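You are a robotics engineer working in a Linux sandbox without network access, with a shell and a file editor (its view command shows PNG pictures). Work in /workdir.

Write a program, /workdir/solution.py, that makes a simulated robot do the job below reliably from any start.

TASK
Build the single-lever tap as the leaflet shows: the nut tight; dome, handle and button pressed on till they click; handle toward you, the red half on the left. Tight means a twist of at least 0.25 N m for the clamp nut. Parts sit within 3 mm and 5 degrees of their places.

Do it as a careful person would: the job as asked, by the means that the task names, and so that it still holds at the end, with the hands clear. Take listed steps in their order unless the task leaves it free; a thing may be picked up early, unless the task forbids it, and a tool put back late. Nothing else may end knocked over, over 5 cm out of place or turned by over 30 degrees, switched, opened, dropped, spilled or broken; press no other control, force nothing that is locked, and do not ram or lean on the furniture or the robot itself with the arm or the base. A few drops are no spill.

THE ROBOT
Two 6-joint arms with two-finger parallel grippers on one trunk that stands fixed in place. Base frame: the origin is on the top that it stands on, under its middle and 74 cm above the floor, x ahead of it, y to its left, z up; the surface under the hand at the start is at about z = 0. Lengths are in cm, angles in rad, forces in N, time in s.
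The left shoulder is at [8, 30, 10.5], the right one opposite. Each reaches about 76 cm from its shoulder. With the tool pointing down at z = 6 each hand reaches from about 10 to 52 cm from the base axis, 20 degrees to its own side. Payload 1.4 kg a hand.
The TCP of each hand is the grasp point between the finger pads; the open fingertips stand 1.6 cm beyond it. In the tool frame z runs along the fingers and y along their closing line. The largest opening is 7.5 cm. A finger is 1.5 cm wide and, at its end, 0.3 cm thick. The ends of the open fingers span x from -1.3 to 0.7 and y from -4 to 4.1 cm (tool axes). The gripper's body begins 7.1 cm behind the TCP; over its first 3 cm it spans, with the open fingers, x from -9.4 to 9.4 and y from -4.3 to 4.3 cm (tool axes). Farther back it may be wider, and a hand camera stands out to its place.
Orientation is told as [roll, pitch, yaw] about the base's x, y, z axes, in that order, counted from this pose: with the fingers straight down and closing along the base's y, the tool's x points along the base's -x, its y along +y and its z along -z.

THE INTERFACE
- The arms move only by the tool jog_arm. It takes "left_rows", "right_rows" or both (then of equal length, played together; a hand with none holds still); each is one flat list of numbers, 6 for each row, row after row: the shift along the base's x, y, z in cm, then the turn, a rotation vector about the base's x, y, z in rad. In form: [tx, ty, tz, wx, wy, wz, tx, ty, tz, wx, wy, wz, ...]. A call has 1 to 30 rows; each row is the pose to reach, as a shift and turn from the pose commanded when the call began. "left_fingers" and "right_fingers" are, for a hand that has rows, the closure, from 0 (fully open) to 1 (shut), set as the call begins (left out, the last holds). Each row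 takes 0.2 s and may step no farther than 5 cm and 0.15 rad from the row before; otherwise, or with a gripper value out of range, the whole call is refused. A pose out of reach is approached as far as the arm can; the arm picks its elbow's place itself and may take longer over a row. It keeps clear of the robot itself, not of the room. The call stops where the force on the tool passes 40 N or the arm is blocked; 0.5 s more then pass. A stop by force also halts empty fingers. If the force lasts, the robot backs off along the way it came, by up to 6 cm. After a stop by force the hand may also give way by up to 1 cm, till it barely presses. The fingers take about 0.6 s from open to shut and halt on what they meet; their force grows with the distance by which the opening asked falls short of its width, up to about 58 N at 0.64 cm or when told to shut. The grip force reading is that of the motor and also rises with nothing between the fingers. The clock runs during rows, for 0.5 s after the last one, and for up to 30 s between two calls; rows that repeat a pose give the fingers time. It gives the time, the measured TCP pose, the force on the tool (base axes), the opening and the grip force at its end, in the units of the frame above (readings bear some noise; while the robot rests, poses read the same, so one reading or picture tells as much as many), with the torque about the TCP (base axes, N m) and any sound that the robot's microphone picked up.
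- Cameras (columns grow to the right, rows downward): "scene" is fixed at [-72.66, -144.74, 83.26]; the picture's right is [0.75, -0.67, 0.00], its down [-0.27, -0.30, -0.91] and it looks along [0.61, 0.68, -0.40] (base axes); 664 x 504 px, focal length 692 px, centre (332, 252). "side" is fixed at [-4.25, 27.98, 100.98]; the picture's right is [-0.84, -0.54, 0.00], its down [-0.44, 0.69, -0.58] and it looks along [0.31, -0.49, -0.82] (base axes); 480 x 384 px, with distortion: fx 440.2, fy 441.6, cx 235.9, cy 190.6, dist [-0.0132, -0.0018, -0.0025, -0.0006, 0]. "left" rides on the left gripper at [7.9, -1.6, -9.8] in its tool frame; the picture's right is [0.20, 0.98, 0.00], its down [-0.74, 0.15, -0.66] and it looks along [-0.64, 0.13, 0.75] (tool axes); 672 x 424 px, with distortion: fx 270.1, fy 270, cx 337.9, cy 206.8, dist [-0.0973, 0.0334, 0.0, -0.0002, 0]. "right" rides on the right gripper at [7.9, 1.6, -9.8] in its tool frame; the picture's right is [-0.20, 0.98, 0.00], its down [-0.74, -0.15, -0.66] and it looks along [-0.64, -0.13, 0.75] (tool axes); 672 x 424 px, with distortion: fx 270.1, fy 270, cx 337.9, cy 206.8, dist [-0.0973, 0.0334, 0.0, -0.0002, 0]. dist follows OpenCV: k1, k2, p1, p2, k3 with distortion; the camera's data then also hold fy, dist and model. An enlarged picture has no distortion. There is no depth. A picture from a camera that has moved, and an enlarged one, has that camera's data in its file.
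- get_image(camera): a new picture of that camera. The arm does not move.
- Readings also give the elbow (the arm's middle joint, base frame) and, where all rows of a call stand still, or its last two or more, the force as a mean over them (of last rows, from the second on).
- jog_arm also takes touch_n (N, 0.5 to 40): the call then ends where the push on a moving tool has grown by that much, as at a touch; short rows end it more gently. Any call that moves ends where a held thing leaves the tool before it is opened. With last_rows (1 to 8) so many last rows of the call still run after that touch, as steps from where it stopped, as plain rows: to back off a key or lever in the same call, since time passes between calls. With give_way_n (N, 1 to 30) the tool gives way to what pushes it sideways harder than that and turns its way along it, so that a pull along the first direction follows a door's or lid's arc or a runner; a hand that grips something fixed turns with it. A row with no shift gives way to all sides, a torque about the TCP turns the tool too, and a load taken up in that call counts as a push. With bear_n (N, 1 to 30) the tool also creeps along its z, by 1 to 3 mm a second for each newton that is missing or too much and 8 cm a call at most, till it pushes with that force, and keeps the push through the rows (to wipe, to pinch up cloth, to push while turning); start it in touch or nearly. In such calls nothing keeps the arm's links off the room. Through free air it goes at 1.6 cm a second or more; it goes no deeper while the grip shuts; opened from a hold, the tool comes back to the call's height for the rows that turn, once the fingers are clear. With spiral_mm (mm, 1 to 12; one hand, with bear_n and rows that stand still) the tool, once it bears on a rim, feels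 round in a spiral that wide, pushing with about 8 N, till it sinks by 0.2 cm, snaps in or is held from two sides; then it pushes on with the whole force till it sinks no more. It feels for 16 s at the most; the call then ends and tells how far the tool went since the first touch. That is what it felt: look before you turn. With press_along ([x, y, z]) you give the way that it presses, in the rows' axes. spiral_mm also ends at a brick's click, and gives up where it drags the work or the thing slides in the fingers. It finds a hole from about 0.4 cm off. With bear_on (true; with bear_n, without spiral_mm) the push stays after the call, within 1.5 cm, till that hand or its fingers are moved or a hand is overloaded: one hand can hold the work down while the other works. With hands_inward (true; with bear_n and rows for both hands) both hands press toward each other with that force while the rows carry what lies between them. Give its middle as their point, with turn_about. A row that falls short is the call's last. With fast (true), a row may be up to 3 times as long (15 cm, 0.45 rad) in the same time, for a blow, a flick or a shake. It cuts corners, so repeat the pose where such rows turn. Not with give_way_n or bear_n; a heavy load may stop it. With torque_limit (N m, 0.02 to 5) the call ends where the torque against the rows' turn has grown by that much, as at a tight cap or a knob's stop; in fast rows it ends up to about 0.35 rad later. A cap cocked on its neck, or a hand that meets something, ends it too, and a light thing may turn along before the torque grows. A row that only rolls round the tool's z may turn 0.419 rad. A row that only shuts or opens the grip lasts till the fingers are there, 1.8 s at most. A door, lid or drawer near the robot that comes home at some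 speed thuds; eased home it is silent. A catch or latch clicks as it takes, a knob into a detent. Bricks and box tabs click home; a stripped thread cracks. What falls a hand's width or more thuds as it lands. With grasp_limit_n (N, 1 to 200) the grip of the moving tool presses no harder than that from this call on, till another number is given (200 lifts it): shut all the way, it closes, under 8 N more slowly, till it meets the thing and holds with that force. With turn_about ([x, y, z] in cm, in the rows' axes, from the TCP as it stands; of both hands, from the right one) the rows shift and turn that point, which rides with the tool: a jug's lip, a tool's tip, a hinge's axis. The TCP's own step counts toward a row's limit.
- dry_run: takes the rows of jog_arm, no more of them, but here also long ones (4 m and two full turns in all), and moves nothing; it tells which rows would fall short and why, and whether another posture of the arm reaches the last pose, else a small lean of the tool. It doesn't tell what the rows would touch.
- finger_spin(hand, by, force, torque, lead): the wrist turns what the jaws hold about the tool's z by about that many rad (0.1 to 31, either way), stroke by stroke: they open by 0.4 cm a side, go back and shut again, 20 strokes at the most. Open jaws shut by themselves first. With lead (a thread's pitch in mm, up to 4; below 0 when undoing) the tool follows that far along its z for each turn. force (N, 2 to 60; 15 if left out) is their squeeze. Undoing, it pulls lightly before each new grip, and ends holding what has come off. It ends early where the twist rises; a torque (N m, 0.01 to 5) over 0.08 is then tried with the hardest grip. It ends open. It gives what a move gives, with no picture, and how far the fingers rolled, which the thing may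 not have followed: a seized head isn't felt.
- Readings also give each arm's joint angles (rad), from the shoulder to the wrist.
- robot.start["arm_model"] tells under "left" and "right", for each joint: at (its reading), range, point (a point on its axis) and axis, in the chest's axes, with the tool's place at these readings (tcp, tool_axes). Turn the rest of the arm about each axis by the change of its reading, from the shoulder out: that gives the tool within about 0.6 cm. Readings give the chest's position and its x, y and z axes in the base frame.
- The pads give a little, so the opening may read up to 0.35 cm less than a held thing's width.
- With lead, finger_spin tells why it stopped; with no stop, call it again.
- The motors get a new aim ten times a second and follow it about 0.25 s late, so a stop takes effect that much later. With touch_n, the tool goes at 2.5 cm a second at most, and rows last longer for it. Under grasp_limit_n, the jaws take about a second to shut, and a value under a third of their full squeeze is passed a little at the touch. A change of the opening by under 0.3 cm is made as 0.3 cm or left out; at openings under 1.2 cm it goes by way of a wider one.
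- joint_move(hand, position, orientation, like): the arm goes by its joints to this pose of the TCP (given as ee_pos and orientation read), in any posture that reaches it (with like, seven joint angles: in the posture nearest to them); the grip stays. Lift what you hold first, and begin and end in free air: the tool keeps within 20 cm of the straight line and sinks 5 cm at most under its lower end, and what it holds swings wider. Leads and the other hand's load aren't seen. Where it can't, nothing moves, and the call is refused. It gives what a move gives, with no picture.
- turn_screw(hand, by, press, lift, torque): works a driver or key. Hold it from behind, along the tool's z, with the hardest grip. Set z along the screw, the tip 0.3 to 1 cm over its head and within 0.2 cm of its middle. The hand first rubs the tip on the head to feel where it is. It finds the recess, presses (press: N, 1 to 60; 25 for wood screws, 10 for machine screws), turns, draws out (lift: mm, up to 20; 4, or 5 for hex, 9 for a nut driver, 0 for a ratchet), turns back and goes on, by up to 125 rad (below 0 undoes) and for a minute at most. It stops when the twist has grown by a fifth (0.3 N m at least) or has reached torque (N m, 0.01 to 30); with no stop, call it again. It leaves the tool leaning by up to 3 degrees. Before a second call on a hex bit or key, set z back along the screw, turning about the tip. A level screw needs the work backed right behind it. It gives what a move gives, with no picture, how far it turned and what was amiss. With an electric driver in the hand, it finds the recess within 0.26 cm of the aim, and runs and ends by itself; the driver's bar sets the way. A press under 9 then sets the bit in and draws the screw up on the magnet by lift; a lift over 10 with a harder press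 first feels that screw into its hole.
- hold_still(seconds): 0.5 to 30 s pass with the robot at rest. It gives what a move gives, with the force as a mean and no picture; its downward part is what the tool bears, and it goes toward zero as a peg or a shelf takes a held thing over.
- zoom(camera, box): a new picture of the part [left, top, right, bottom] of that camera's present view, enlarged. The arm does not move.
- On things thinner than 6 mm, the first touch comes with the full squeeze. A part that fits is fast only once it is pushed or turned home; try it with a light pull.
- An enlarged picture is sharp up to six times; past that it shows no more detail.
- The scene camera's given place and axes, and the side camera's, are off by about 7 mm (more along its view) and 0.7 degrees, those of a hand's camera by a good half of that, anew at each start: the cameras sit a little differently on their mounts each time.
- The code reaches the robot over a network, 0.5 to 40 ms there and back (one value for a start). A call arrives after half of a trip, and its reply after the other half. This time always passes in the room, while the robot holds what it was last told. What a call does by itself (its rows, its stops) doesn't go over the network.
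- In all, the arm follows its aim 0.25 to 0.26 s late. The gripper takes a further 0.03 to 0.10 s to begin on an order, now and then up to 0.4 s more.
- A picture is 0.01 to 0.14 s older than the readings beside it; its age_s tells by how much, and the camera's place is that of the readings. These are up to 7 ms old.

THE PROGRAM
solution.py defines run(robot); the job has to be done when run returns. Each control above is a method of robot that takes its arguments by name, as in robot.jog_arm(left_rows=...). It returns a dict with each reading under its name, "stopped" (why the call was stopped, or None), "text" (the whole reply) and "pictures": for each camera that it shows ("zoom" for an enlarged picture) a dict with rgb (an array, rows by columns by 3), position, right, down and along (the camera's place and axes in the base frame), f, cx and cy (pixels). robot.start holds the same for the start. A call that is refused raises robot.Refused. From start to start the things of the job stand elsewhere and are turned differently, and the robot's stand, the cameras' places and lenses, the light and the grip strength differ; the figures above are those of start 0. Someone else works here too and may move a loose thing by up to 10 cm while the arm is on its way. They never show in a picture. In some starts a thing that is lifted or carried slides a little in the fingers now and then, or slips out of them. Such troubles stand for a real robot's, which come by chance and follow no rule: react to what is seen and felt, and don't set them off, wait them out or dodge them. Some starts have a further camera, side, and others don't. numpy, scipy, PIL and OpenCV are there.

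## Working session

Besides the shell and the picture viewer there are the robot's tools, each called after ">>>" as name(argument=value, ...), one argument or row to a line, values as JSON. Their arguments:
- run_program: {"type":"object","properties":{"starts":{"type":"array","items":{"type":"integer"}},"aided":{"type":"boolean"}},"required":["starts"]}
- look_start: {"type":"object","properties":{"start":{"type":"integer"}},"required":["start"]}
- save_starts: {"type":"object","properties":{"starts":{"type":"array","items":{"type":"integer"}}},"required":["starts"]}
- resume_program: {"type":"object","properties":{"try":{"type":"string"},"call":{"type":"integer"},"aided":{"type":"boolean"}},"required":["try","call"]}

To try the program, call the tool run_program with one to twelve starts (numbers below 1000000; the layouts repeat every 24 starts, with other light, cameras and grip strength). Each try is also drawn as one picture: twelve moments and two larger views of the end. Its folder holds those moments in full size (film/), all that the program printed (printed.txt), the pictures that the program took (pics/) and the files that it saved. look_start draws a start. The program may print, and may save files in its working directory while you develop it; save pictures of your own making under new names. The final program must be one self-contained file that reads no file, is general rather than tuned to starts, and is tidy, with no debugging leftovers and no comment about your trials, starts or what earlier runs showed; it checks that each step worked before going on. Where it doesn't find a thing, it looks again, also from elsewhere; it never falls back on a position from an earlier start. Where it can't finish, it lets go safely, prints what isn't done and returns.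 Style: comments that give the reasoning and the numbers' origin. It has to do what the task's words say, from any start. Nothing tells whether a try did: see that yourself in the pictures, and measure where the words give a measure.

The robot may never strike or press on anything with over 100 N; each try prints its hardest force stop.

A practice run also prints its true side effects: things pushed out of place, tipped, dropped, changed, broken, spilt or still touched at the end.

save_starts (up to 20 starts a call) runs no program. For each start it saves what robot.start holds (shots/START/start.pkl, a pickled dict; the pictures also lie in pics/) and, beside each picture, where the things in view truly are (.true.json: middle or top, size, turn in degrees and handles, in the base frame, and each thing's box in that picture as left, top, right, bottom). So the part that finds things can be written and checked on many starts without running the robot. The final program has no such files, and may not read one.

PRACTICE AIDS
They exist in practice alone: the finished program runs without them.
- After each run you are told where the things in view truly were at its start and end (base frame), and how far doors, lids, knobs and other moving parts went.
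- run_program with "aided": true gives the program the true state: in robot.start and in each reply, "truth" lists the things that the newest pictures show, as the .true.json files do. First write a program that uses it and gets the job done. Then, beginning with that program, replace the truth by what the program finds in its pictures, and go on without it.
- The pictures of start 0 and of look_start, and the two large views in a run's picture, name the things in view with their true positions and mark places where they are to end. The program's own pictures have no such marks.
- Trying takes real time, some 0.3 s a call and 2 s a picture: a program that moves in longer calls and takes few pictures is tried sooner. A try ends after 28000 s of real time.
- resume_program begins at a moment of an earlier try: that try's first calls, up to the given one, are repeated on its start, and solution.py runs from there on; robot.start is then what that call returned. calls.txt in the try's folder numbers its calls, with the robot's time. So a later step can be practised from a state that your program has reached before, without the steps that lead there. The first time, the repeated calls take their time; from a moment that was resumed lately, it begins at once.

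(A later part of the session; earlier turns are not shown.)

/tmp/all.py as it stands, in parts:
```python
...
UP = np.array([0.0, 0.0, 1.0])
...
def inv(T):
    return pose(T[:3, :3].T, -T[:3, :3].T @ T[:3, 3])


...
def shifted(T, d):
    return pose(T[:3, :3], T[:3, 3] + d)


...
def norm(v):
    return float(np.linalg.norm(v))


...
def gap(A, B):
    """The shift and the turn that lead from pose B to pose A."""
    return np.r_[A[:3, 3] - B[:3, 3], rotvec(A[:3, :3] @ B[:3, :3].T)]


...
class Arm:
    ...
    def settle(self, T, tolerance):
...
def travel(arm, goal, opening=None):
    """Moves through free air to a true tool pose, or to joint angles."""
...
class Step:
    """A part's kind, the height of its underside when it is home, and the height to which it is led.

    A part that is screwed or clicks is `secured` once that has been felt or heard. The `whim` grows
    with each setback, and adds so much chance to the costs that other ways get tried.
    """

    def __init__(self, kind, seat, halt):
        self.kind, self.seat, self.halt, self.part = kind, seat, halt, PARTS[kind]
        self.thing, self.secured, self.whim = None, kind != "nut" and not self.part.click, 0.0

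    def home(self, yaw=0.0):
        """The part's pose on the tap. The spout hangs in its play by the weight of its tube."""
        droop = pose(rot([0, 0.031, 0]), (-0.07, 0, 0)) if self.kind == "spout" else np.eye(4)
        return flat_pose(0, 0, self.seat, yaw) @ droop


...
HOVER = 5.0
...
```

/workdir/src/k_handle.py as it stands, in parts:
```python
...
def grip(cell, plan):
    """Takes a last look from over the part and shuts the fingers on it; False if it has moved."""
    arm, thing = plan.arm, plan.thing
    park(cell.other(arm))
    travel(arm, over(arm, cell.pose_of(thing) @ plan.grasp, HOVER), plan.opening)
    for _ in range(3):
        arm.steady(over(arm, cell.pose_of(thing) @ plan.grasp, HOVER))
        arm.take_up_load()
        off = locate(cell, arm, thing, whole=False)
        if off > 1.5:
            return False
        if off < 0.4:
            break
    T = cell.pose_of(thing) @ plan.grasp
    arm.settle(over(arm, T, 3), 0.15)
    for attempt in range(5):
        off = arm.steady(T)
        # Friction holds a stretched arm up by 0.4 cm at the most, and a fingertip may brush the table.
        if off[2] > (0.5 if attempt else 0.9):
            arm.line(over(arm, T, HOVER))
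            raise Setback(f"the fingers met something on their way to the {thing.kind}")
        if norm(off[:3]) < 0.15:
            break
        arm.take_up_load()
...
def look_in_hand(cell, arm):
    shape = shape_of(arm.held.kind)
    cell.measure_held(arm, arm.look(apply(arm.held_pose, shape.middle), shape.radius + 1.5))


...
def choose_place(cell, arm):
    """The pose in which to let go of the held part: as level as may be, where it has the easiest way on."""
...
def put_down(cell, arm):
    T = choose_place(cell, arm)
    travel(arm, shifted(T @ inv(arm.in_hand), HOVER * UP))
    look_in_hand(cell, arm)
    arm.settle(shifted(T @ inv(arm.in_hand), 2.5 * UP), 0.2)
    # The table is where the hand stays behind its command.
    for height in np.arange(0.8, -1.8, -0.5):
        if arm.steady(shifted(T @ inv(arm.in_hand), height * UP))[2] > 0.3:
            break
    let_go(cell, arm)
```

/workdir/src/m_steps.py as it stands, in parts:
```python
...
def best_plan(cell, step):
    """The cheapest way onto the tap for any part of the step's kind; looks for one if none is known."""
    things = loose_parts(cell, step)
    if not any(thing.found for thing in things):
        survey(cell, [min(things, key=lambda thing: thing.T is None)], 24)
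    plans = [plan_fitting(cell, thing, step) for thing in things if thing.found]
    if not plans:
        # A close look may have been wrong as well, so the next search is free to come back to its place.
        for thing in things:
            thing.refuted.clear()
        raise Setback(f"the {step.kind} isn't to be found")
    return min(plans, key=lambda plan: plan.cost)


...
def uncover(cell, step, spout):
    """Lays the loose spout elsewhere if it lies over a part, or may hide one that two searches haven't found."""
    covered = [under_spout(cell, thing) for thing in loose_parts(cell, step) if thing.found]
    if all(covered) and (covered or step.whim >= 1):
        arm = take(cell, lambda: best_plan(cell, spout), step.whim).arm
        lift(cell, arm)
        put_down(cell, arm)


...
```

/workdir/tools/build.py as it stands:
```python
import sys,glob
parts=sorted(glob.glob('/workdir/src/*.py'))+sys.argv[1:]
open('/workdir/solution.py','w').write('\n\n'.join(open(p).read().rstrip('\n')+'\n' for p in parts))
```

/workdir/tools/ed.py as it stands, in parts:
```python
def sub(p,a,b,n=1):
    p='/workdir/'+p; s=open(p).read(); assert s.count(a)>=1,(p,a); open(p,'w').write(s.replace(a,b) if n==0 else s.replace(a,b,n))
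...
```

```bash
cd /workdir && cp -r src /tmp/src_c20 && python - <<'EOF'
import sys
sys.path.insert(0,'tools')
from ed import *
sub('src/h_plan.py', '''    A part that is screwed or clicks is `secured` once that has been felt or heard. The `whim` grows
    with each setback, and adds so much chance to the costs that other ways get tried.
''', '''    A part that is screwed or clicks is `secured` once that has been felt or heard. The `whim` grows
    with each setback, and adds so much chance to the costs that other ways get tried. `unfound`
    counts the searches in a row that have found no such part.
''')
sub('src/h_plan.py', '''        self.thing, self.secured, self.whim = None, kind != "nut" and not self.part.click, 0.0
''', '''        self.thing, self.secured, self.whim, self.unfound = None, kind != "nut" and not self.part.click, 0.0, 0
''')
sub('src/m_steps.py', '''    if not plans:
        # A close look''', '''    step.unfound = 0 if plans else step.unfound + 1
    if not plans:
        # A close look''')
sub('src/m_steps.py', "(covered or step.whim >= 1)", "(covered or step.unfound >= 2)")
sub('src/k_handle.py', '''    T = choose_place(cell, arm)
    travel(arm, shifted(T @ inv(arm.in_hand), HOVER * UP))
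    look_in_hand(cell, arm)
    arm.settle(''', '''    for _ in range(3):
        T, planned = choose_place(cell, arm), arm.in_hand
        travel(arm, shifted(T @ inv(planned), HOVER * UP))
        look_in_hand(cell, arm)
        # A part that has swung on the way needs another pose of the hand, and that may not be free here.
        if norm(gap(arm.in_hand, planned)[3:]) < 0.15:
            break
    else:
        # The pictures don't agree on how it hangs, so the hand keeps to the pose that is known to be free.
        arm.in_hand = planned
    arm.settle(''')
EOF
cat src/*.py > /tmp/all.py; python tools/lint.py /tmp/all.py
grep -v "TEXT jog_arm stops so far" runs/056_start7026/out.txt | grep -n -E "=====|GRIP|gripped|place|SETBACK|held|in hand|plan " | head -60; cat /tmp/ih.py | head -60
```

```text
undefined set()
unused {'_'}
attrs never read set()
long []
67:[58 72s] ===== advance base ring
83:[75 102s] plan spout left cost inf final lean 0.30 open 7.3 at [59.76  6.37] target [0.   0.   3.35 0.  ]
88:[80 113s] SETBACK the spout isn't where it was
106:[97 140s] plan spout left cost 3.6 VIA lean 0.36 open 7.3 at [51.07  9.43] target 
111:[101 154s] plan base ring right cost 1.5 final lean 0.36 open 7.5 at [ 43.56 -16.14] target [-0.   0.   1.8  0. ]
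120:[107 164s] plan base ring right cost 1.8 final lean 0.24 open 7.5 at [ 43.47 -16.26] target [ 0.    0.    1.8  -2.62]
121:[107 164s] GRIP base ring right cost 1.8 final lean 0.24 open 7.5 at [ 43.47 -16.26] target [ 0.    0.    1.8  -2.62]
127:[113 181s] gripped True 5.63 51.8 [ 0.35  0.47  1.64  0.9   1.32 -1.25] [-0.   -0.02  0.1   0.04 -0.25 -0.02]
128:[114 182s]   TEXT jog_arm stopped in row 7 (right hand): the held thing left the tool; the commanded pose is now the measured one
129:[114 182s] SETBACK stopped in row 7 (right hand): the held thing left the tool; the commanded pose is now the measured one
130:[116 185s] plan spout left cost 3.7 VIA lean 0.36 open 7.3 at [50.74  8.89] target 
135:[120 198s] plan spout left cost 3.7 VIA lean 0.36 open 7.3 at [50.63  8.8 ] target 
136:[120 198s] GRIP spout left cost 3.7 VIA lean 0.36 open 7.3 at [50.63  8.8 ] target 
148:[131 227s] gripped True 5.46 52.2 [0.61 0.54 1.54 0.55 2.11 0.58] [ 0.03 -0.01 -0.03 -0.21 -0.1  -0.07]
154:[134 233s] place [42.41  4.36  0.94] tilt 0.35 yaw 2.09 tool lean 0.70
157:[137 248s] SETBACK stopped in row 30 (left hand): the force on the tool passed its limit at 44 N (the readings are from after the stop); the commanded pose is now the measured one
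165:[144 253s] plan spout left cost 1.4 final lean 0.60 open 7.3 at [48.41  5.83] target [-0.    0.    3.35 -0.  ]
170:[147 260s] plan base ring right cost 1.6 final lean 0.36 open 7.5 at [ 43.51 -16.2 ] target [-0.   0.   1.8  0. ]
175:[151 268s] plan base ring right cost 1.8 final lean 0.24 open 7.5 at [ 43.47 -16.19] target [ 0.    0.    1.8  -2.36]
176:[151 268s] GRIP base ring right cost 1.8 final lean 0.24 open 7.5 at [ 43.47 -16.19] target [ 0.    0.    1.8  -2.36]
183:[158 287s] gripped True 5.68 51.9 [ 0.35  0.45  1.66  0.81  1.35 -0.92] [ 0.01  0.05  0.06  0.41 -0.06 -0.05]
184:[159 289s] SETBACK stopped in row 8 (right hand): the held thing left the tool; the commanded pose is now the measured one
185:[161 292s] plan spout left cost 1.4 final lean 0.60 open 7.3 at [48.52  6.15] target [-0.    0.    3.35 -0.  ]
190:[165 300s] plan spout left cost 1.4 final lean 0.60 open 7.3 at [48.48  6.13] target [-0.    0.    3.35 -0.  ]
191:[165 300s] GRIP spout left cost 1.4 final lean 0.60 open 7.3 at [48.48  6.13] target [-0.    0.    3.35 -0.  ]
199:[173 320s] gripped True 5.29 52.5 [ 0.5   0.27  2.1  -0.16  1.59  0.19] [ 0.1   0.06 -0.03  0.15 -0.51 -0.15]
203:[176 326s] place [50.41  4.36  0.94] tilt 0.35 yaw 2.09 tool lean 0.92
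215:[189 353s] plan base ring right cost 1.6 final lean 0.36 open 7.5 at [ 43.45 -16.19] target [-0.   0.   1.8  0. ]
220:[193 362s] plan base ring right cost 1.6 final lean 0.36 open 7.5 at [ 43.43 -16.2 ] target [-0.   0.   1.8  0. ]
221:[193 362s] GRIP base ring right cost 1.6 final lean 0.36 open 7.5 at [ 43.43 -16.2 ] target [-0.   0.   1.8  0. ]
227:[199 378s] gripped True 5.52 51.9 [0.41 0.48 1.62 0.96 1.91 1.5 ] [ 0.02 -0.04  0.06  0.15  0.02  0.06]
263:[220 416s] ===== advance glide ring
264:[220 416s] plan glide ring left cost 1.9 final lean 0.72 open 7.3 at [62.67  7.35] target [ 0.    0.    2.9  -1.83]
269:[224 430s] plan glide ring left cost 1.9 final lean 0.72 open 7.3 at [62.57  7.3 ] target [ 0.    0.    2.9  -1.83]
270:[224 430s] GRIP glide ring left cost 1.9 final lean 0.72 open 7.3 at [62.57  7.3 ] target [ 0.    0.    2.9  -1.83]
279:[234 457s] gripped True 5.35 50.8 [ 0.38  0.89  1.04  0.47  1.5  -0.12] [ 0.01 -0.    0.18 -0.05  0.04 -0.13]
311:[253 490s] ===== advance spout
312:[253 490s] plan spout left cost 1.4 final lean 0.60 open 7.3 at [50.91  4.21] target [-0.    0.    3.35 -0.  ]
320:[258 493s] plan spout left cost 1.4 final lean 0.60 open 7.3 at [50.97  4.29] target [-0.    0.    3.35 -0.  ]
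321:[258 493s] GRIP spout left cost 1.4 final lean 0.60 open 7.3 at [50.97  4.29] target [-0.    0.    3.35 -0.  ]
327:[264 508s] gripped True 5.29 51.8 [ 0.46  0.39  1.94 -0.12  1.4   0.05] [-0.07 -0.04  0.08 -0.08  0.29 -0.01]
367:[290 555s] ===== advance glide ring
368:[290 555s] plan glide ring left cost 14.2 VIA lean 0.91 open 7.3 at [71.37  8.68] target 
369:[290 555s] plan glide ring left cost 14.2 VIA lean 0.91 open 7.3 at [71.37  8.68] target 
374:[293 588s] plan glide ring left cost 12.1 VIA lean 0.91 open 7.3 at [71.51 10.55] target 
375:[293 588s] GRIP glide ring left cost 12.1 VIA lean 0.91 open 7.3 at [71.51 10.55] target 
385:[304 619s] gripped True 5.18 51.7 [ 0.25  1.15  0.65  0.43  1.35 -0.21] [ 0.04 -0.02  0.15 -0.13 -0.28  0.1 ]
390:[306 623s] place [45.98 18.01  0.28] tilt 0.10 yaw 0.00 tool lean 0.83
399:[316 652s] plan glide ring left cost 3.6 final lean 0.60 open 7.3 at [46.54 17.89] target [ 0.   -0.    8.14 -1.31]
400:[316 652s] plan glide ring left cost 3.7 final lean 0.60 open 7.3 at [46.54 17.89] target [ 0.   -0.    8.14 -1.05]
405:[319 656s] plan glide ring left cost 3.7 final lean 0.60 open 7.3 at [46.79 17.89] target [ 0.   -0.    8.14 -1.31]
406:[319 656s] GRIP glide ring left cost 3.7 final lean 0.60 open 7.3 at [46.79 17.89] target [ 0.   -0.    8.14 -1.31]
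414:[328 676s] gripped True 5.18 50.5 [ 0.2   0.37  1.86  0.46  1.16 -0.78] [ 0.05 -0.08  0.06 -0.08 -0.13  0.04]
458:[351 714s] ===== advance cartridge
459:[351 714s] plan cartridge right cost 4.2 final lean 0.15 open 5.3 at [29.64 -4.78] target [0. 0. 8. 0.]
460:[351 714s] plan cartridge right cost 4.2 final lean 0.15 open 5.3 at [29.64 -4.78] target [0. 0. 8. 0.]
465:[355 724s] plan cartridge right cost 4.1 final lean 0.15 open 5.3 at [29.53 -4.82] target [0. 0. 8. 0.]
466:[355 724s] GRIP cartridge right cost 4.1 final lean 0.15 open 5.3 at [29.53 -4.82] target [0. 0. 8. 0.]
473:[362 741s] gripped True 3.33 52.1 [ 0.9   0.57  1.44  1.21  1.58 -0.33] [ 0.01 -0.   -0.03 -0.1   0.13 -0.03]
501:[379 776s] ===== advance nut
import sys; sys.path.insert(0,'/workdir/tools')
from bundle import *
d='/workdir/runs/056_start7026'; P=pic_files(d); cell=load_ck('056','7026','p1')['cell']; arm=cell.arms[0]
g=grasps_of('spout'); 
I=[i for i in range(len(g.G)) if g.style[i]>=0 and abs(tilt_of(-g.G[i])-0.36)<.01]
for n in (134,136):
    v=View(load_pic(P[n]),arm.mount); v.blockers=[(Shape(*hand_pieces(5.46,0.12)),inv(arm.mount))]
    # the grasp whose tube points to the camera's side
    i=max(I,key=lambda i: inv(g.G[i])[0,0]); res=[]
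    for i in sorted(I,key=lambda i:-inv(g.G[i])[0,0])[:3]:
      T=inv(g.G[i])
      for a in np.arange(-12,13)*0.1:
        for dz in (0,1,2):
            A=pose(p=(0,0,1+dz))@pose(rot([0,a,0]))@pose(p=(0,0,-1))@T
            f=search(v,shape_of('spout'),[A],spread((0.5,0.03,0.5),0.08),keep=1); res.append((f.score,f.count,f.support,i,a,dz,f.T,T))
    res.sort(key=lambda r:-r[0])
    for r in res[:6]: print(n,'%.2f n %d sup %.0f'%r[:3],r[3:6],apply(r[6],(0,0,2.7)).round(2),apply(r[7],(0,0,2.7)).round(2),gap(r[6],r[7])[3:].round(2))
    cv2.imwrite('/tmp/ih%d.png'%n,draw(v,shape_of('spout'),res[0][6])[...,::-1])
im=np.hstack([cv2.imread('/tmp/ih%d.png'%n) for n in (134,136)]); cv2.imwrite('/tmp/m.png',cv2.resize(im,None,fx=.7,fy=.7,interpolation=cv2.INTER_AREA))
```

```bash
cd /workdir && python tools/build.py && cp solution.py /tmp/final_c21a.py && rm -rf /tmp/src_c21a && cp -r src /tmp/src_c21a && python -c "import solution; print('ok')" && wc -l solution.py && grep -n -E "open\(|pickle|imwrite|truth|print\(" solution.py
```

```text
ok
2975 solution.py
1952:def match_print(view, planes):
2086:        match = match_print(view, planes)
2929:            print(f"{step.kind}: {setback}")
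2965:            print(f"withdrawing: {setback}")
2975:    print("Not done: " + "; ".join(undone) + "." if undone else "The tap is built.")
```

>>> run_program(
  starts=[8028,8029,8030,8031,8032,8033,8034,8035,8036,8037,8038,8039],
)

```text
start 8028: the program ran to its end; ended at 929 s after 509 calls; force stops 0; side effects: none; picture: runs/057_start8028/film.png
truly, at the start (base frame, cm): base ring middle [38.6, 9.8, 0.6], turned 22.0 degrees; glide ring middle [56.9, 45.9, 1.8], turned -54.0 degrees; tap spout middle [33.5, 27.9, 2.2], turned 151.0 degrees; glide ring middle [49.6, 40.5, 1.8], turned -54.0 degrees; tap cartridge middle [46.7, 11.5, 3.0], turned -134.0 degrees; clamp nut middle [22.8, -1.8, 1.3], turned -147.0 degrees; dome cover middle [9.9, -7.2, 1.8], turned -45.0 degrees; tap handle middle [16.4, 15.4, 1.7], turned -69.0 degrees; red and blue button middle [11.6, 3.0, 0.5], turned 157.0 degrees; ribbed board middle [53.2, 43.2, 0.8], turned -144.0 degrees; peg board middle [62.6, 35.7, 2.9], turned -135.0 degrees; single-lever tap leaflet middle [64.1, 5.6, 13.3], turned -135.0 degrees
truly, at the end (base frame, cm): base ring middle [36.4, 19.5, 2.3], turned 38.0 degrees; glide ring middle [36.4, 19.5, 8.4], turned -54.0 degrees; tap spout middle [31.0, 24.8, 7.7], turned -135.0 degrees; glide ring middle [36.5, 19.4, 3.1], turned -38.0 degrees; tap cartridge middle [36.2, 19.6, 11.0], turned -135.0 degrees; clamp nut middle [36.4, 19.4, 10.5], turned -90.0 degrees; dome cover middle [36.4, 19.4, 10.4], turned -73.0 degrees; tap handle middle [34.1, 21.7, 14.4], turned -135.0 degrees; red and blue button middle [36.3, 19.5, 15.2], turned -135.0 degrees; ribbed board middle [53.2, 43.2, 0.8], turned -144.0 degrees
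nut: the fingers didn't shut on the nut
The tap is built.

start 8029: the program ran to its end; ended at 909 s after 501 calls; force stops 0; side effects: none; picture: runs/057_start8029/film.png
truly, at the start (base frame, cm): base ring middle [25.7, 3.9, 0.6], turned -47.0 degrees; glide ring middle [30.3, 33.1, 1.8], turned 17.0 degrees; tap spout middle [48.9, 32.2, 3.2], turned -137.0 degrees; glide ring middle [33.0, 24.5, 1.8], turned 17.0 degrees; tap cartridge middle [22.8, -5.7, 3.0], turned -179.0 degrees; clamp nut middle [32.5, -22.0, 1.3], turned -135.0 degrees; dome cover middle [23.9, -13.0, 1.8], turned 47.0 degrees; tap handle middle [43.1, -20.5, 1.7], turned -4.0 degrees; red and blue button middle [34.5, -33.3, 0.5], turned -24.0 degrees; peg board middle [44.4, 28.0, 2.9], turned -87.0 degrees; ribbed board middle [31.6, 28.8, 0.8], turned -73.0 degrees; single-lever tap leaflet middle [61.1, -15.9, 13.3], turned -98.0 degrees
truly, at the end (base frame, cm): base ring middle [37.0, -5.4, 2.3], turned -60.0 degrees; glide ring middle [36.9, -5.5, 8.3], turned -30.0 degrees; tap spout middle [29.4, -5.5, 7.7], turned -90.0 degrees; glide ring middle [37.1, -5.5, 3.1], turned -20.0 degrees; tap cartridge middle [36.8, -5.5, 11.0], turned -90.0 degrees; clamp nut middle [37.0, -5.5, 10.5], turned -132.0 degrees; dome cover middle [37.0, -5.5, 10.4], turned 1.0 degrees; tap handle middle [33.8, -5.5, 14.4], turned -90.0 degrees; red and blue button middle [37.0, -5.5, 15.2], turned -89.0 degrees; ribbed board middle [31.6, 28.8, 0.8], turned -73.0 degrees; peg board middle [44.4, 28.0, 2.9], turned -87.0 degrees
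The tap is built.

start 8030: the program ran to its end; ended at 932 s after 504 calls; force stops 0; side effects: none; picture: runs/057_start8030/film.png
truly, at the start (base frame, cm): base ring middle [20.5, -16.8, 0.6], turned 155.0 degrees; glide ring middle [14.6, 18.8, 1.8], turned -31.0 degrees; tap spout middle [40.6, 25.7, 2.6], turned -132.0 degrees; glide ring middle [10.0, 11.0, 1.8], turned -31.0 degrees; tap cartridge middle [24.1, -37.1, 3.0], turned 39.0 degrees; clamp nut middle [45.6, -14.6, 1.3], turned 21.0 degrees; dome cover middle [37.9, -28.2, 1.8], turned 165.0 degrees; tap handle middle [54.0, -38.6, 1.7], turned 100.0 degrees; red and blue button middle [43.6, -45.4, 0.5], turned 15.0 degrees; peg board middle [39.5, 22.3, 2.9], turned -60.0 degrees; single-lever tap leaflet middle [61.4, -8.5, 13.3], turned -91.0 degrees; ribbed board middle [12.3, 14.9, 0.8], turned -121.0 degrees
truly, at the end (base frame, cm): base ring middle [32.0, -10.5, 2.3], turned 173.0 degrees; glide ring middle [31.9, -10.5, 8.3], turned -135.0 degrees; tap spout middle [24.4, -10.5, 7.7], turned -90.0 degrees; glide ring middle [32.0, -10.4, 3.1], turned -120.0 degrees; tap cartridge middle [31.8, -10.5, 11.0], turned -90.0 degrees; clamp nut middle [32.0, -10.5, 10.5], turned 11.0 degrees; dome cover middle [32.0, -10.5, 10.4], turned -166.0 degrees; tap handle middle [28.8, -10.5, 14.4], turned -91.0 degrees; red and blue button middle [31.9, -10.5, 15.2], turned -90.0 degrees; ribbed board middle [12.3, 14.9, 0.8], turned -121.0 degrees; peg board middle [39.2, 22.1, 2.9], turned -59.0 degrees
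The tap is built.

start 8031: the program ran to its end; ended at 1011 s after 540 calls; force stops 0; side effects: none; picture: runs/057_start8031/film.png
truly, at the start (base frame, cm): base ring middle [29.9, -1.9, 0.6], turned 94.0 degrees; glide ring middle [15.5, 13.4, 1.8], turned 12.0 degrees; tap spout middle [46.7, 30.6, 2.5], turned 93.0 degrees; glide ring middle [17.3, 4.6, 1.8], turned 12.0 degrees; tap cartridge middle [26.0, -22.3, 3.0], turned -49.0 degrees; clamp nut middle [51.4, -16.3, 1.3], turned 8.0 degrees; dome cover middle [34.6, -27.2, 1.8], turned -119.0 degrees; tap handle middle [16.1, -38.5, 1.7], turned -23.0 degrees; red and blue button middle [19.0, -55.3, 0.5], turned -176.0 degrees; peg board middle [41.3, 19.8, 2.9], turned -98.0 degrees; single-lever tap leaflet middle [66.2, -18.7, 13.3], turned -91.0 degrees; ribbed board middle [16.4, 9.0, 0.8], turned -78.0 degrees
truly, at the end (base frame, cm): base ring middle [36.9, -15.5, 2.3], turned 83.0 degrees; glide ring middle [36.9, -15.5, 3.1], turned 8.0 degrees; tap spout middle [29.4, -15.5, 7.7], turned -90.0 degrees; glide ring middle [37.0, -15.5, 8.4], turned -29.0 degrees; tap cartridge middle [36.8, -15.5, 11.0], turned -90.0 degrees; clamp nut middle [37.0, -15.5, 10.5], turned -17.0 degrees; dome cover middle [37.0, -15.5, 10.4], turned -132.0 degrees; tap handle middle [33.8, -15.5, 14.4], turned -90.0 degrees; red and blue button middle [36.9, -15.5, 15.2], turned -91.0 degrees; ribbed board middle [16.4, 9.0, 0.8], turned -78.0 degrees; peg board middle [41.3, 19.8, 2.9], turned -98.0 degrees
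The tap is built.

start 8032: the program ran to its end; ended at 958 s after 517 calls; force stops 0; side effects: none; picture: runs/057_start8032/film.png
truly, at the start (base frame, cm): base ring middle [25.8, -9.5, 0.6], turned 8.0 degrees; glide ring middle [14.7, 18.2, 1.8], turned 33.0 degrees; tap spout middle [42.4, 39.0, 2.8], turned -88.0 degrees; glide ring middle [19.5, 10.6, 1.8], turned 33.0 degrees; tap cartridge middle [55.3, -33.8, 3.0], turned 113.0 degrees; clamp nut middle [28.2, -18.2, 1.3], turned 127.0 degrees; dome cover middle [24.5, -33.0, 1.8], turned -174.0 degrees; tap handle middle [42.0, -24.3, 1.7], turned 95.0 degrees; red and blue button middle [24.0, -40.0, 0.5], turned 69.0 degrees; peg board middle [40.6, 30.4, 2.9], turned -88.0 degrees; ribbed board middle [17.1, 14.4, 0.8], turned -57.0 degrees; single-lever tap leaflet middle [59.1, 4.5, 13.3], turned -97.0 degrees
truly, at the end (base frame, cm): base ring middle [37.0, -5.5, 2.3], turned 45.0 degrees; glide ring middle [36.9, -5.5, 8.3], turned -75.0 degrees; tap spout middle [29.4, -5.5, 7.7], turned -90.0 degrees; glide ring middle [37.0, -5.5, 3.1], turned 1.0 degrees; tap cartridge middle [36.8, -5.5, 11.0], turned -90.0 degrees; clamp nut middle [37.0, -5.5, 10.5], turned 125.0 degrees; dome cover middle [37.0, -5.5, 10.4], turned -85.0 degrees; tap handle middle [33.9, -5.5, 14.4], turned -91.0 degrees; red and blue button middle [37.0, -5.5, 15.2], turned -92.0 degrees; ribbed board middle [17.1, 14.4, 0.8], turned -57.0 degrees; peg board middle [40.6, 30.4, 2.9], turned -88.0 degrees
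base ring: the base ring isn't where it was
The tap is built.

start 8033: the program ran to its end; ended at 911 s after 504 calls; force stops 0; side effects: none; picture: runs/057_start8033/film.png
truly, at the start (base frame, cm): base ring middle [51.2, 24.4, 0.6], turned -110.0 degrees; glide ring middle [49.2, 45.7, 1.8], turned -43.0 degrees; tap spout middle [29.3, 28.2, 2.6], turned -70.0 degrees; glide ring middle [43.1, 39.1, 1.8], turned -43.0 degrees; tap cartridge middle [28.4, 8.8, 3.0], turned -135.0 degrees; clamp nut middle [-4.9, 16.0, 1.3], turned 157.0 degrees; dome cover middle [8.4, -10.8, 1.8], turned 177.0 degrees; tap handle middle [38.8, 11.1, 1.7], turned -156.0 degrees; red and blue button middle [13.2, -4.9, 0.5], turned -178.0 degrees; ribbed board middle [46.2, 42.4, 0.8], turned -133.0 degrees; peg board middle [62.6, 35.7, 2.9], turned -135.0 degrees; single-lever tap leaflet middle [50.9, -3.1, 13.3], turned -130.0 degrees
truly, at the end (base frame, cm): base ring middle [36.4, 19.4, 2.3], turned -121.0 degrees; glide ring middle [36.4, 19.4, 3.1], turned -45.0 degrees; tap spout middle [31.1, 24.9, 7.7], turned -136.0 degrees; glide ring middle [36.4, 19.4, 8.4], turned -54.0 degrees; tap cartridge middle [36.2, 19.6, 11.0], turned -135.0 degrees; clamp nut middle [36.4, 19.4, 10.5], turned -157.0 degrees; dome cover middle [36.4, 19.4, 10.4], turned -87.0 degrees; tap handle middle [34.2, 21.7, 14.4], turned -136.0 degrees; red and blue button middle [36.3, 19.5, 15.2], turned -135.0 degrees; single-lever tap leaflet middle [50.9, -3.1, 13.3], turned -130.0 degrees; ribbed board middle [46.2, 42.4, 0.8], turned -133.0 degrees
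spout: the spout doesn't show between the fingers
spout: the hand doesn't get to its place
The tap is built.

start 8034: the program ran to its end; ended at 1018 s after 538 calls; force stops 0; side effects: none; picture: runs/057_start8034/film.png
truly, at the start (base frame, cm): base ring middle [43.5, -16.3, 0.6], turned -155.0 degrees; glide ring middle [71.4, 8.9, 1.8], turned -81.0 degrees; tap spout middle [42.8, 5.3, 2.6], turned -66.0 degrees; glide ring middle [62.6, 7.5, 1.8], turned -81.0 degrees; tap cartridge middle [29.5, -5.0, 3.0], turned -20.0 degrees; clamp nut middle [33.9, -17.8, 1.3], turned 102.0 degrees; dome cover middle [23.7, 5.5, 1.8], turned -140.0 degrees; tap handle middle [22.9, -18.3, 1.7], turned 158.0 degrees; red and blue button middle [18.2, 16.0, 0.5], turned -83.0 degrees; single-lever tap leaflet middle [46.1, -36.1, 13.3], turned 180.0 degrees; ribbed board middle [67.0, 8.2, 0.8], turned -171.0 degrees; peg board middle [74.5, -14.0, 2.9], turned -180.0 degrees
truly, at the end (base frame, cm): base ring middle [44.4, -7.0, 2.3], turned 158.0 degrees; glide ring middle [44.5, -7.0, 8.3], turned -62.0 degrees; tap spout middle [44.5, 0.6, 7.7], turned -180.0 degrees; glide ring middle [44.5, -7.0, 3.1], turned -80.0 degrees; tap cartridge middle [44.5, -6.9, 11.0], turned -179.0 degrees; clamp nut middle [44.5, -7.0, 10.5], turned 88.0 degrees; dome cover middle [44.5, -7.0, 10.4], turned -175.0 degrees; tap handle middle [44.5, -3.9, 14.4], turned 180.0 degrees; red and blue button middle [44.5, -7.1, 15.2], turned -179.0 degrees; single-lever tap leaflet middle [46.1, -36.1, 13.3], turned 180.0 degrees
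The tap is built.

start 8035: the program ran to its end; ended at 980 s after 531 calls; force stops 0; side effects: none; picture: runs/057_start8035/film.png
truly, at the start (base frame, cm): base ring middle [26.4, 27.2, 0.6], turned 165.0 degrees; glide ring middle [28.7, 49.3, 1.8], turned -35.0 degrees; tap spout middle [17.9, 12.3, 2.6], turned -52.0 degrees; glide ring middle [23.5, 41.9, 1.8], turned -35.0 degrees; tap cartridge middle [20.5, -2.5, 3.0], turned 179.0 degrees; clamp nut middle [44.8, -5.6, 1.3], turned -108.0 degrees; dome cover middle [56.0, -16.6, 1.8], turned -126.0 degrees; tap handle middle [44.9, 16.4, 1.7], turned 177.0 degrees; red and blue button middle [29.9, -5.5, 0.5], turned 91.0 degrees; peg board middle [44.0, 44.5, 2.9], turned -90.0 degrees; ribbed board middle [26.1, 45.6, 0.8], turned -125.0 degrees; single-lever tap leaflet middle [64.0, 14.2, 13.3], turned -91.0 degrees
truly, at the end (base frame, cm): base ring middle [37.0, 14.5, 2.3], turned 173.0 degrees; glide ring middle [36.9, 14.5, 8.3], turned -37.0 degrees; tap spout middle [29.4, 14.5, 7.7], turned -90.0 degrees; glide ring middle [37.0, 14.5, 3.1], turned -55.0 degrees; tap cartridge middle [36.8, 14.5, 11.0], turned -90.0 degrees; clamp nut middle [37.0, 14.5, 10.5], turned -114.0 degrees; dome cover middle [37.0, 14.5, 10.4], turned -95.0 degrees; tap handle middle [33.9, 14.5, 14.4], turned -90.0 degrees; red and blue button middle [37.0, 14.5, 15.2], turned -90.0 degrees; ribbed board middle [26.1, 45.6, 0.8], turned -125.0 degrees; peg board middle [44.0, 44.5, 2.9], turned -90.0 degrees
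The tap is built.

start 8036: the program ran to its end; ended at 825 s after 449 calls; force stops 0; side effects: none; picture: runs/057_start8036/film.png
truly, at the start (base frame, cm): base ring middle [24.3, 27.9, 0.6], turned 141.0 degrees; glide ring middle [45.3, 50.4, 1.8], turned -41.0 degrees; tap spout middle [60.3, 34.5, 5.8], turned 163.0 degrees; glide ring middle [39.5, 43.5, 1.8], turned -41.0 degrees; tap cartridge middle [19.5, -0.1, 3.0], turned 35.0 degrees; clamp nut middle [19.7, 20.1, 1.3], turned 139.0 degrees; dome cover middle [4.4, 10.3, 1.8], turned 47.0 degrees; tap handle middle [30.7, 2.0, 1.7], turned 0.0 degrees; red and blue button middle [25.2, 8.7, 0.5], turned 155.0 degrees; ribbed board middle [42.4, 46.9, 0.8], turned -131.0 degrees; peg board middle [60.0, 33.4, 2.9], turned -107.0 degrees; single-lever tap leaflet middle [55.3, -0.2, 13.3], turned -135.0 degrees
truly, at the end (base frame, cm): base ring middle [36.4, 19.5, 2.3], turned 103.0 degrees; glide ring middle [36.4, 19.4, 8.3], turned -68.0 degrees; tap spout middle [31.0, 24.8, 7.7], turned -135.0 degrees; glide ring middle [36.4, 19.4, 3.1], turned -52.0 degrees; tap cartridge middle [36.3, 19.6, 11.0], turned -136.0 degrees; clamp nut middle [36.4, 19.4, 10.5], turned 87.0 degrees; dome cover middle [36.4, 19.4, 10.4], turned -178.0 degrees; tap handle middle [34.2, 21.7, 14.4], turned -135.0 degrees; red and blue button middle [36.4, 19.5, 15.2], turned -136.0 degrees; ribbed board middle [42.4, 46.9, 0.8], turned -131.0 degrees; single-lever tap leaflet middle [55.3, -0.2, 13.3], turned -135.0 degrees
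dome: stopped in row 5 (left hand): the arm was blocked; the commanded pose is now the measured one
The tap is built.

start 8037: the program ran to its end; ended at 1052 s after 546 calls; force stops 0; side effects: none; picture: runs/057_start8037/film.png
truly, at the start (base frame, cm): base ring middle [25.0, 11.7, 0.6], turned 87.0 degrees; glide ring middle [21.7, 36.4, 1.8], turned -9.0 degrees; tap spout middle [46.6, 7.9, 2.6], turned -18.0 degrees; glide ring middle [20.2, 27.5, 1.8], turned -9.0 degrees; tap cartridge middle [28.0, 19.2, 3.0], turned -83.0 degrees; clamp nut middle [54.8, -26.0, 1.3], turned 172.0 degrees; dome cover middle [41.3, -20.5, 1.8], turned 167.0 degrees; tap handle middle [52.3, 27.2, 1.7], turned -179.0 degrees; red and blue button middle [22.4, 18.6, 0.5], turned -16.0 degrees; peg board middle [44.0, 44.5, 2.9], turned -90.0 degrees; ribbed board middle [21.0, 32.0, 0.8], turned -99.0 degrees; single-lever tap leaflet middle [65.9, 14.5, 13.3], turned -90.0 degrees
truly, at the end (base frame, cm): base ring middle [37.0, 14.5, 2.3], turned 104.0 degrees; glide ring middle [37.0, 14.5, 3.1], turned -16.0 degrees; tap spout middle [29.4, 14.4, 7.7], turned -89.0 degrees; glide ring middle [37.0, 14.5, 8.3], turned -52.0 degrees; tap cartridge middle [36.9, 14.5, 11.0], turned -90.0 degrees; clamp nut middle [37.0, 14.5, 10.5], turned -145.0 degrees; dome cover middle [37.0, 14.5, 10.4], turned -74.0 degrees; tap handle middle [33.9, 14.5, 14.4], turned -91.0 degrees; red and blue button middle [37.0, 14.5, 15.2], turned -91.0 degrees; ribbed board middle [20.8, 32.1, 0.8], turned -98.0 degrees; peg board middle [44.0, 44.5, 2.9], turned -90.0 degrees
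The tap is built.

start 8038: the program ran to its end; ended at 969 s after 510 calls; force stops 0; side effects: none; picture: runs/057_start8038/film.png
truly, at the start (base frame, cm): base ring middle [45.0, 33.3, 0.6], turned 26.0 degrees; glide ring middle [39.0, 45.8, 1.8], turned -62.0 degrees; tap spout middle [65.1, 39.2, 3.2], turned -145.0 degrees; glide ring middle [31.0, 41.6, 1.8], turned -62.0 degrees; tap cartridge middle [7.2, -11.0, 3.0], turned 104.0 degrees; clamp nut middle [19.3, 23.2, 1.3], turned 143.0 degrees; dome cover middle [17.4, 10.0, 1.8], turned 166.0 degrees; tap handle middle [29.1, 10.8, 1.7], turned -138.0 degrees; red and blue button middle [12.1, -8.6, 0.5], turned -133.0 degrees; ribbed board middle [35.0, 43.7, 0.8], turned -152.0 degrees; peg board middle [62.9, 45.3, 2.9], turned -153.0 degrees; single-lever tap leaflet middle [50.5, 1.5, 13.3], turned -130.0 degrees
truly, at the end (base frame, cm): base ring middle [32.9, 22.9, 2.3], turned 15.0 degrees; glide ring middle [32.9, 23.0, 8.4], turned -52.0 degrees; tap spout middle [27.4, 28.3, 7.7], turned -134.0 degrees; glide ring middle [32.9, 22.9, 3.1], turned -165.0 degrees; tap cartridge middle [32.7, 23.1, 11.0], turned -135.0 degrees; clamp nut middle [32.9, 23.0, 10.5], turned 65.0 degrees; dome cover middle [32.9, 23.0, 10.4], turned -149.0 degrees; tap handle middle [30.6, 25.3, 14.4], turned -136.0 degrees; red and blue button middle [32.8, 23.0, 15.2], turned -136.0 degrees; ribbed board middle [35.0, 43.7, 0.8], turned -152.0 degrees; single-lever tap leaflet middle [50.5, 1.5, 13.3], turned -130.0 degrees
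base ring: stopped in row 6 (left hand): the held thing left the tool; the commanded pose is now the measured one
The tap is built.

start 8039: the program ran to its end; ended at 783 s after 447 calls; force stops 0; side effects: none; picture: runs/057_start8039/film.png
truly, at the start (base frame, cm): base ring middle [27.2, -9.1, 0.6], turned 55.0 degrees; glide ring middle [18.7, 26.1, 1.8], turned 37.0 degrees; tap spout middle [43.3, 27.3, 3.3], turned 6.0 degrees; glide ring middle [24.2, 19.0, 1.8], turned 37.0 degrees; tap cartridge middle [38.8, -27.1, 3.0], turned -70.0 degrees; clamp nut middle [46.2, -21.9, 1.3], turned 71.0 degrees; dome cover middle [29.7, -22.5, 1.8], turned 137.0 degrees; tap handle middle [51.5, -36.9, 1.7], turned -3.0 degrees; red and blue button middle [51.8, -15.3, 0.5], turned 8.0 degrees; peg board middle [46.1, 20.9, 2.9], turned -92.0 degrees; ribbed board middle [21.4, 22.6, 0.8], turned -53.0 degrees; single-lever tap leaflet middle [65.6, -4.0, 13.3], turned -87.0 degrees
truly, at the end (base frame, cm): base ring middle [37.0, -5.5, 2.3], turned 53.0 degrees; glide ring middle [37.0, -5.5, 8.3], turned -7.0 degrees; tap spout middle [29.4, -5.4, 7.7], turned -91.0 degrees; glide ring middle [37.0, -5.5, 3.1], turned 7.0 degrees; tap cartridge middle [36.8, -5.5, 11.0], turned -90.0 degrees; clamp nut middle [37.0, -5.5, 10.5], turned 47.0 degrees; dome cover middle [37.0, -5.5, 10.4], turned 158.0 degrees; tap handle middle [33.8, -5.5, 14.4], turned -90.0 degrees; red and blue button middle [36.9, -5.5, 15.2], turned -91.0 degrees; ribbed board middle [21.4, 22.6, 0.8], turned -53.0 degrees
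The tap is built.
```

View /workdir/runs/057_start8033/film.png

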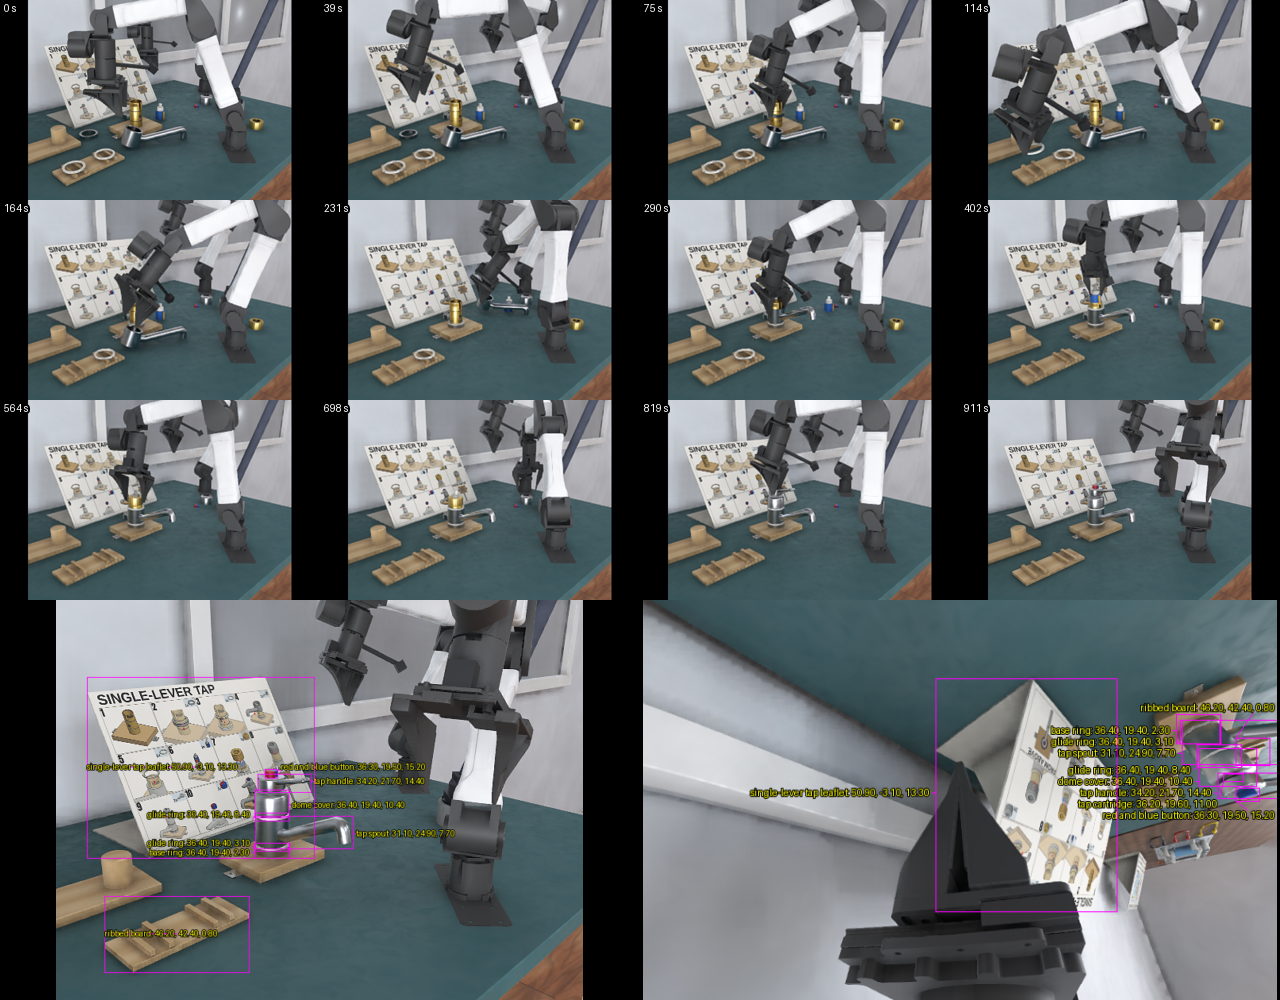

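```bash
cd /workdir && cat runs/057_start8033/printed.txt | head; sed -n 1,3p runs/057_start8033/calls.txt | cut -c1-300; cat src/l_fit.py
```

```text
spout: the spout doesn't show between the fingers
spout: the hand doesn't get to its place
The tap is built.
1 3.1 s jog_arm
2 5.5 s jog_arm
3 5.6 s get_image
# ------------------------------------------------------------ work on the tap
class Fitting:
    """Leads a held part along the tap's axis. Heights are those of its underside over the table."""

    def __init__(self, cell, step, plan):
        self.cell, self.step, self.arm, self.target = cell, step, plan.arm, plan.target
        self.clicks, self.unseen, self.aside = cell.clicks, 0, np.zeros(3)

    def goal(self, z, turn=0.0):
        return self.cell.tap @ flat_pose(0, 0, z - self.target[2, 3], turn) @ shifted(self.target, self.aside)

    def tool_at(self, z, turn=0.0):
        return self.goal(z, turn) @ inv(self.arm.in_hand)

    @property
    def height(self):
        return self.arm.held_pose[2, 3]

    def cost_at(self, tool, opening):
        return pose_cost(self.arm, [tool], hand_balls(opening), self.cell.space(self.arm))

    def see(self):
        """One picture shows both the part and the tap, so the arm's errors drop out between them."""
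        rise, radius = (0.3, 5.3) if self.step.kind == "spout" else (-0.5, 4.5)
        view = self.arm.look(self.cell.tap[:3, 3] + (self.height + rise) * UP, radius)
        tap = self.cell.tap_shapes()[0], self.cell.tap
        self.unseen = 0 if self.cell.measure_held(self.arm, view, [tap]) else self.unseen + 1
        if self.unseen == 2:
            raise Setback(f"the {self.step.kind} doesn't show between the fingers")
        self.cell.measure_tap(self.arm, view)

    def play(self, heights, forces=0.0, turns=0.0, tremor=0.8):
        """Plays rows of heights, downward forces and turns; gives the height at which the part ends."""
        commands = [self.arm.angles(self.tool_at(z, turn), force)
                    for z, force, turn in np.broadcast(heights, forces, turns)]
        self.arm.tremble(commands + commands[-1:] * 2, tremor, 4)
        return self.height

    def align(self, z, tolerance):
        """Brings the part onto the axis at a height. The fits have 0.8 to 1 mm of play."""
        for _ in range(5):
            off = gap(self.arm.held_pose, self.goal(z))
            if norm(off[:2]) < tolerance and abs(off[2]) < 0.2 and norm(off[3:5]) < 0.012 and abs(off[5]) < 0.02:
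                return
            self.arm.steady(self.tool_at(z))
            self.arm.take_up_load()
            self.see()

    def approach(self):
        """Carries the part over the tap, as high as the arm can, till the camera has shown where it is."""
        top, entry = stack_top(self.cell), self.step.part.entry
        for above in (4, 3, 2.2, 1.5):
            if self.arm.reach(self.tool_at(top + above))[1] > 0.04:
                break
        travel(self.arm, self.tool_at(top + above))
        look_in_hand(self.cell, self.arm)
        # The board's edges in a wider picture tell how the tap is turned.
        self.cell.measure_tap(self.arm, self.arm.look(self.cell.tap[:3, 3] + (self.height - top / 2) * UP, 10))
        self.arm.steady(self.tool_at(top + 1.5))
        self.arm.take_up_load()
        self.see()
        way = np.array([self.tool_at(z) for z in (max(self.step.seat, LOWEST), entry)])
        if not np.isfinite(self.cost_at(way, self.arm.held_width + 0.8)).all():
            raise Setback(f"the {self.step.kind} has slid too far in the fingers")
        if top > entry + 0.1:
            self.align(top + 0.5, 0.15)

    def slide_on(self, edge):
        """Feels the part over an edge with 4 N and leads it down; where it hangs, it is aligned anew.

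        A picture tells least about distance, so later tries are a little nearer to the camera or farther.
        """
        halt = self.step.halt
        to_camera = unit((inv(self.cell.tap) @ self.arm.true_pose() @ self.arm.mount)[:3, 3] * (1, 1, 0))
        for miss in (0, 0, 0.18, -0.18, 0, 0.33, -0.33):
            self.aside = miss * to_camera
            self.align(edge + 0.4, 0.07)
            # From so far off it could be pushed past the tap, which would feel like sliding on.
            if norm(gap(self.arm.held_pose, self.goal(edge))[:2]) > 0.6:
                raise Setback(f"the {self.step.kind} can't be brought onto the tap's axis")
            z = self.play(np.r_[np.linspace(self.height, edge - 0.1, 5), [edge - 0.1] * 6],
                          np.r_[[0] * 5, 1, 2, 3, 4, 4, 4])
            while halt + 0.1 < z < edge - 0.35:
                # A stretch of 1.5 cm can't press harder than about 10 N.
                edge, z = z, self.play(np.linspace(z, max(z - 1.5, halt), 5))
            # The joints' friction may leave the hand 0.3 cm over its aim.
            if z < halt + 0.35:
                return
            self.see()
            edge = self.height
        raise Setback(f"the {self.step.kind} doesn't slide on")

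    def press(self):
        """Pushes harder till the click is heard. Without one, a pull of 5 N tells whether the part holds."""
        step = self.step
        try:
            # The arm stops by itself at 40 N.
            for force in np.linspace(0.6 * step.part.click, min(1.3 * step.part.click + 10, 36), 5):
                self.play([step.halt] * 3, force, tremor=0.5)
                if self.cell.clicks > self.clicks:
                    break
            pressed = self.play(step.seat, np.linspace(force, 0, 4), tremor=0.5)
        finally:
            step.secured = self.cell.clicks > self.clicks
        if not step.secured:
            step.secured = self.play(step.seat, [-2, -5, -5, -5], tremor=0.5) < pressed + 0.45
            self.play(step.seat, [0, 3, 3, 0], tremor=0.5)

    def stroke(self, z, turn, end, twists):
        """Turns the nut clockwise till `end` or till it is tight; gives where it ended, and whether tight.

        The joints' friction shows in the twist, so only what it has beyond its usual value counts.
        Tight is then 0.45 N m, well over the 0.25 asked for, or a lasting 0.3 where the pads slip.
        """
        beyond = [0.0] * 3
        while turn > end:
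            # Near the end the twist grows by 2.3 N m a radian.
            start, turn = turn, max(turn - (0.24 if beyond[-1] < 0.18 else 0.07), end)
            self.play(z, 4.0, [(start + turn) / 2, turn], tremor=0)
            twists.append(self.arm.reading("wrist_torque")[2])
            beyond.append(twists[-1] - np.clip(np.median(twists), 0, 0.3))
            if min(beyond[-2:]) > 0.45 or np.median(beyond[-4:]) > 0.3:
                return turn, True
            if norm(gap(self.arm.held_pose, self.goal(z))[:2]) > 0.6:
                # Slipping pads walk off the nut sideways, so they need a new grip.
                return turn, sorted(beyond[-6:])[-2] > 0.3
        return turn, False

    def tighten(self):
        """Screws the nut down stroke by stroke. It is tight when two grips in a row find it so."""
        step, arm = self.step, self.arm
        z, wide = (step.seat + step.halt) / 2, step.part.width + LETTING_GO
        turns = np.arange(-11, 12) * 0.2
        barred = turns[self.cost_at(np.array([self.tool_at(z, turn) for turn in turns]), wide) > 2]
        end, start = barred[barred < -0.5].max(initial=-2.2) + 0.2, barred[barred > 0.5].min(initial=2.2) - 0.2
        turn, twists, was_tight, turned = 0.0, [], False, 0.0
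        # The thread takes three turns, and its start may be up to one turn away.
        while turned < 6 * 2 * math.pi:
            before = turn
            turn, tight = self.stroke(z, turn, end, twists)
            self.play(z, 0.0, [turn], tremor=0)
            if tight and was_tight:
                step.secured = True
                return
            was_tight, turned = tight, turned + before - turn
            arm.set_opening(wide)
            back = min(start, max(end + 1.2, 0.4)) if tight else start
            self.play(z, 0.0, np.linspace(turn, back, int(abs(back - turn) / 0.12) + 3), tremor=0.6)
            turn = back
            arm.set_opening(0)
            if abs(arm.opening - arm.held_width) > 0.4:
                raise Setback("the fingers didn't shut on the nut")
        raise Setback("the nut doesn't get tight")

    def finish(self):
        """Brings home a part that has slid on, and lets go of it."""
        step = self.step
        if step.kind == "nut":
            self.tighten()
        elif step.part.click:
            self.press()
        elif step.halt <= step.seat:
            self.play(step.halt, [2, 4, 6, 6, 6, 3, 0])
        let_go(self.cell, self.arm, step.home(yaw_of(self.target)))

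    def swivel(self):
        turn = wrap(yaw_of(inv(self.goal(self.height)) @ self.arm.held_pose))
        self.play(self.height, 0.0, np.r_[np.linspace(turn, 0, int(abs(turn) / 0.05) + 2), [0] * 4])
        let_go(self.cell, self.arm, self.target)
```

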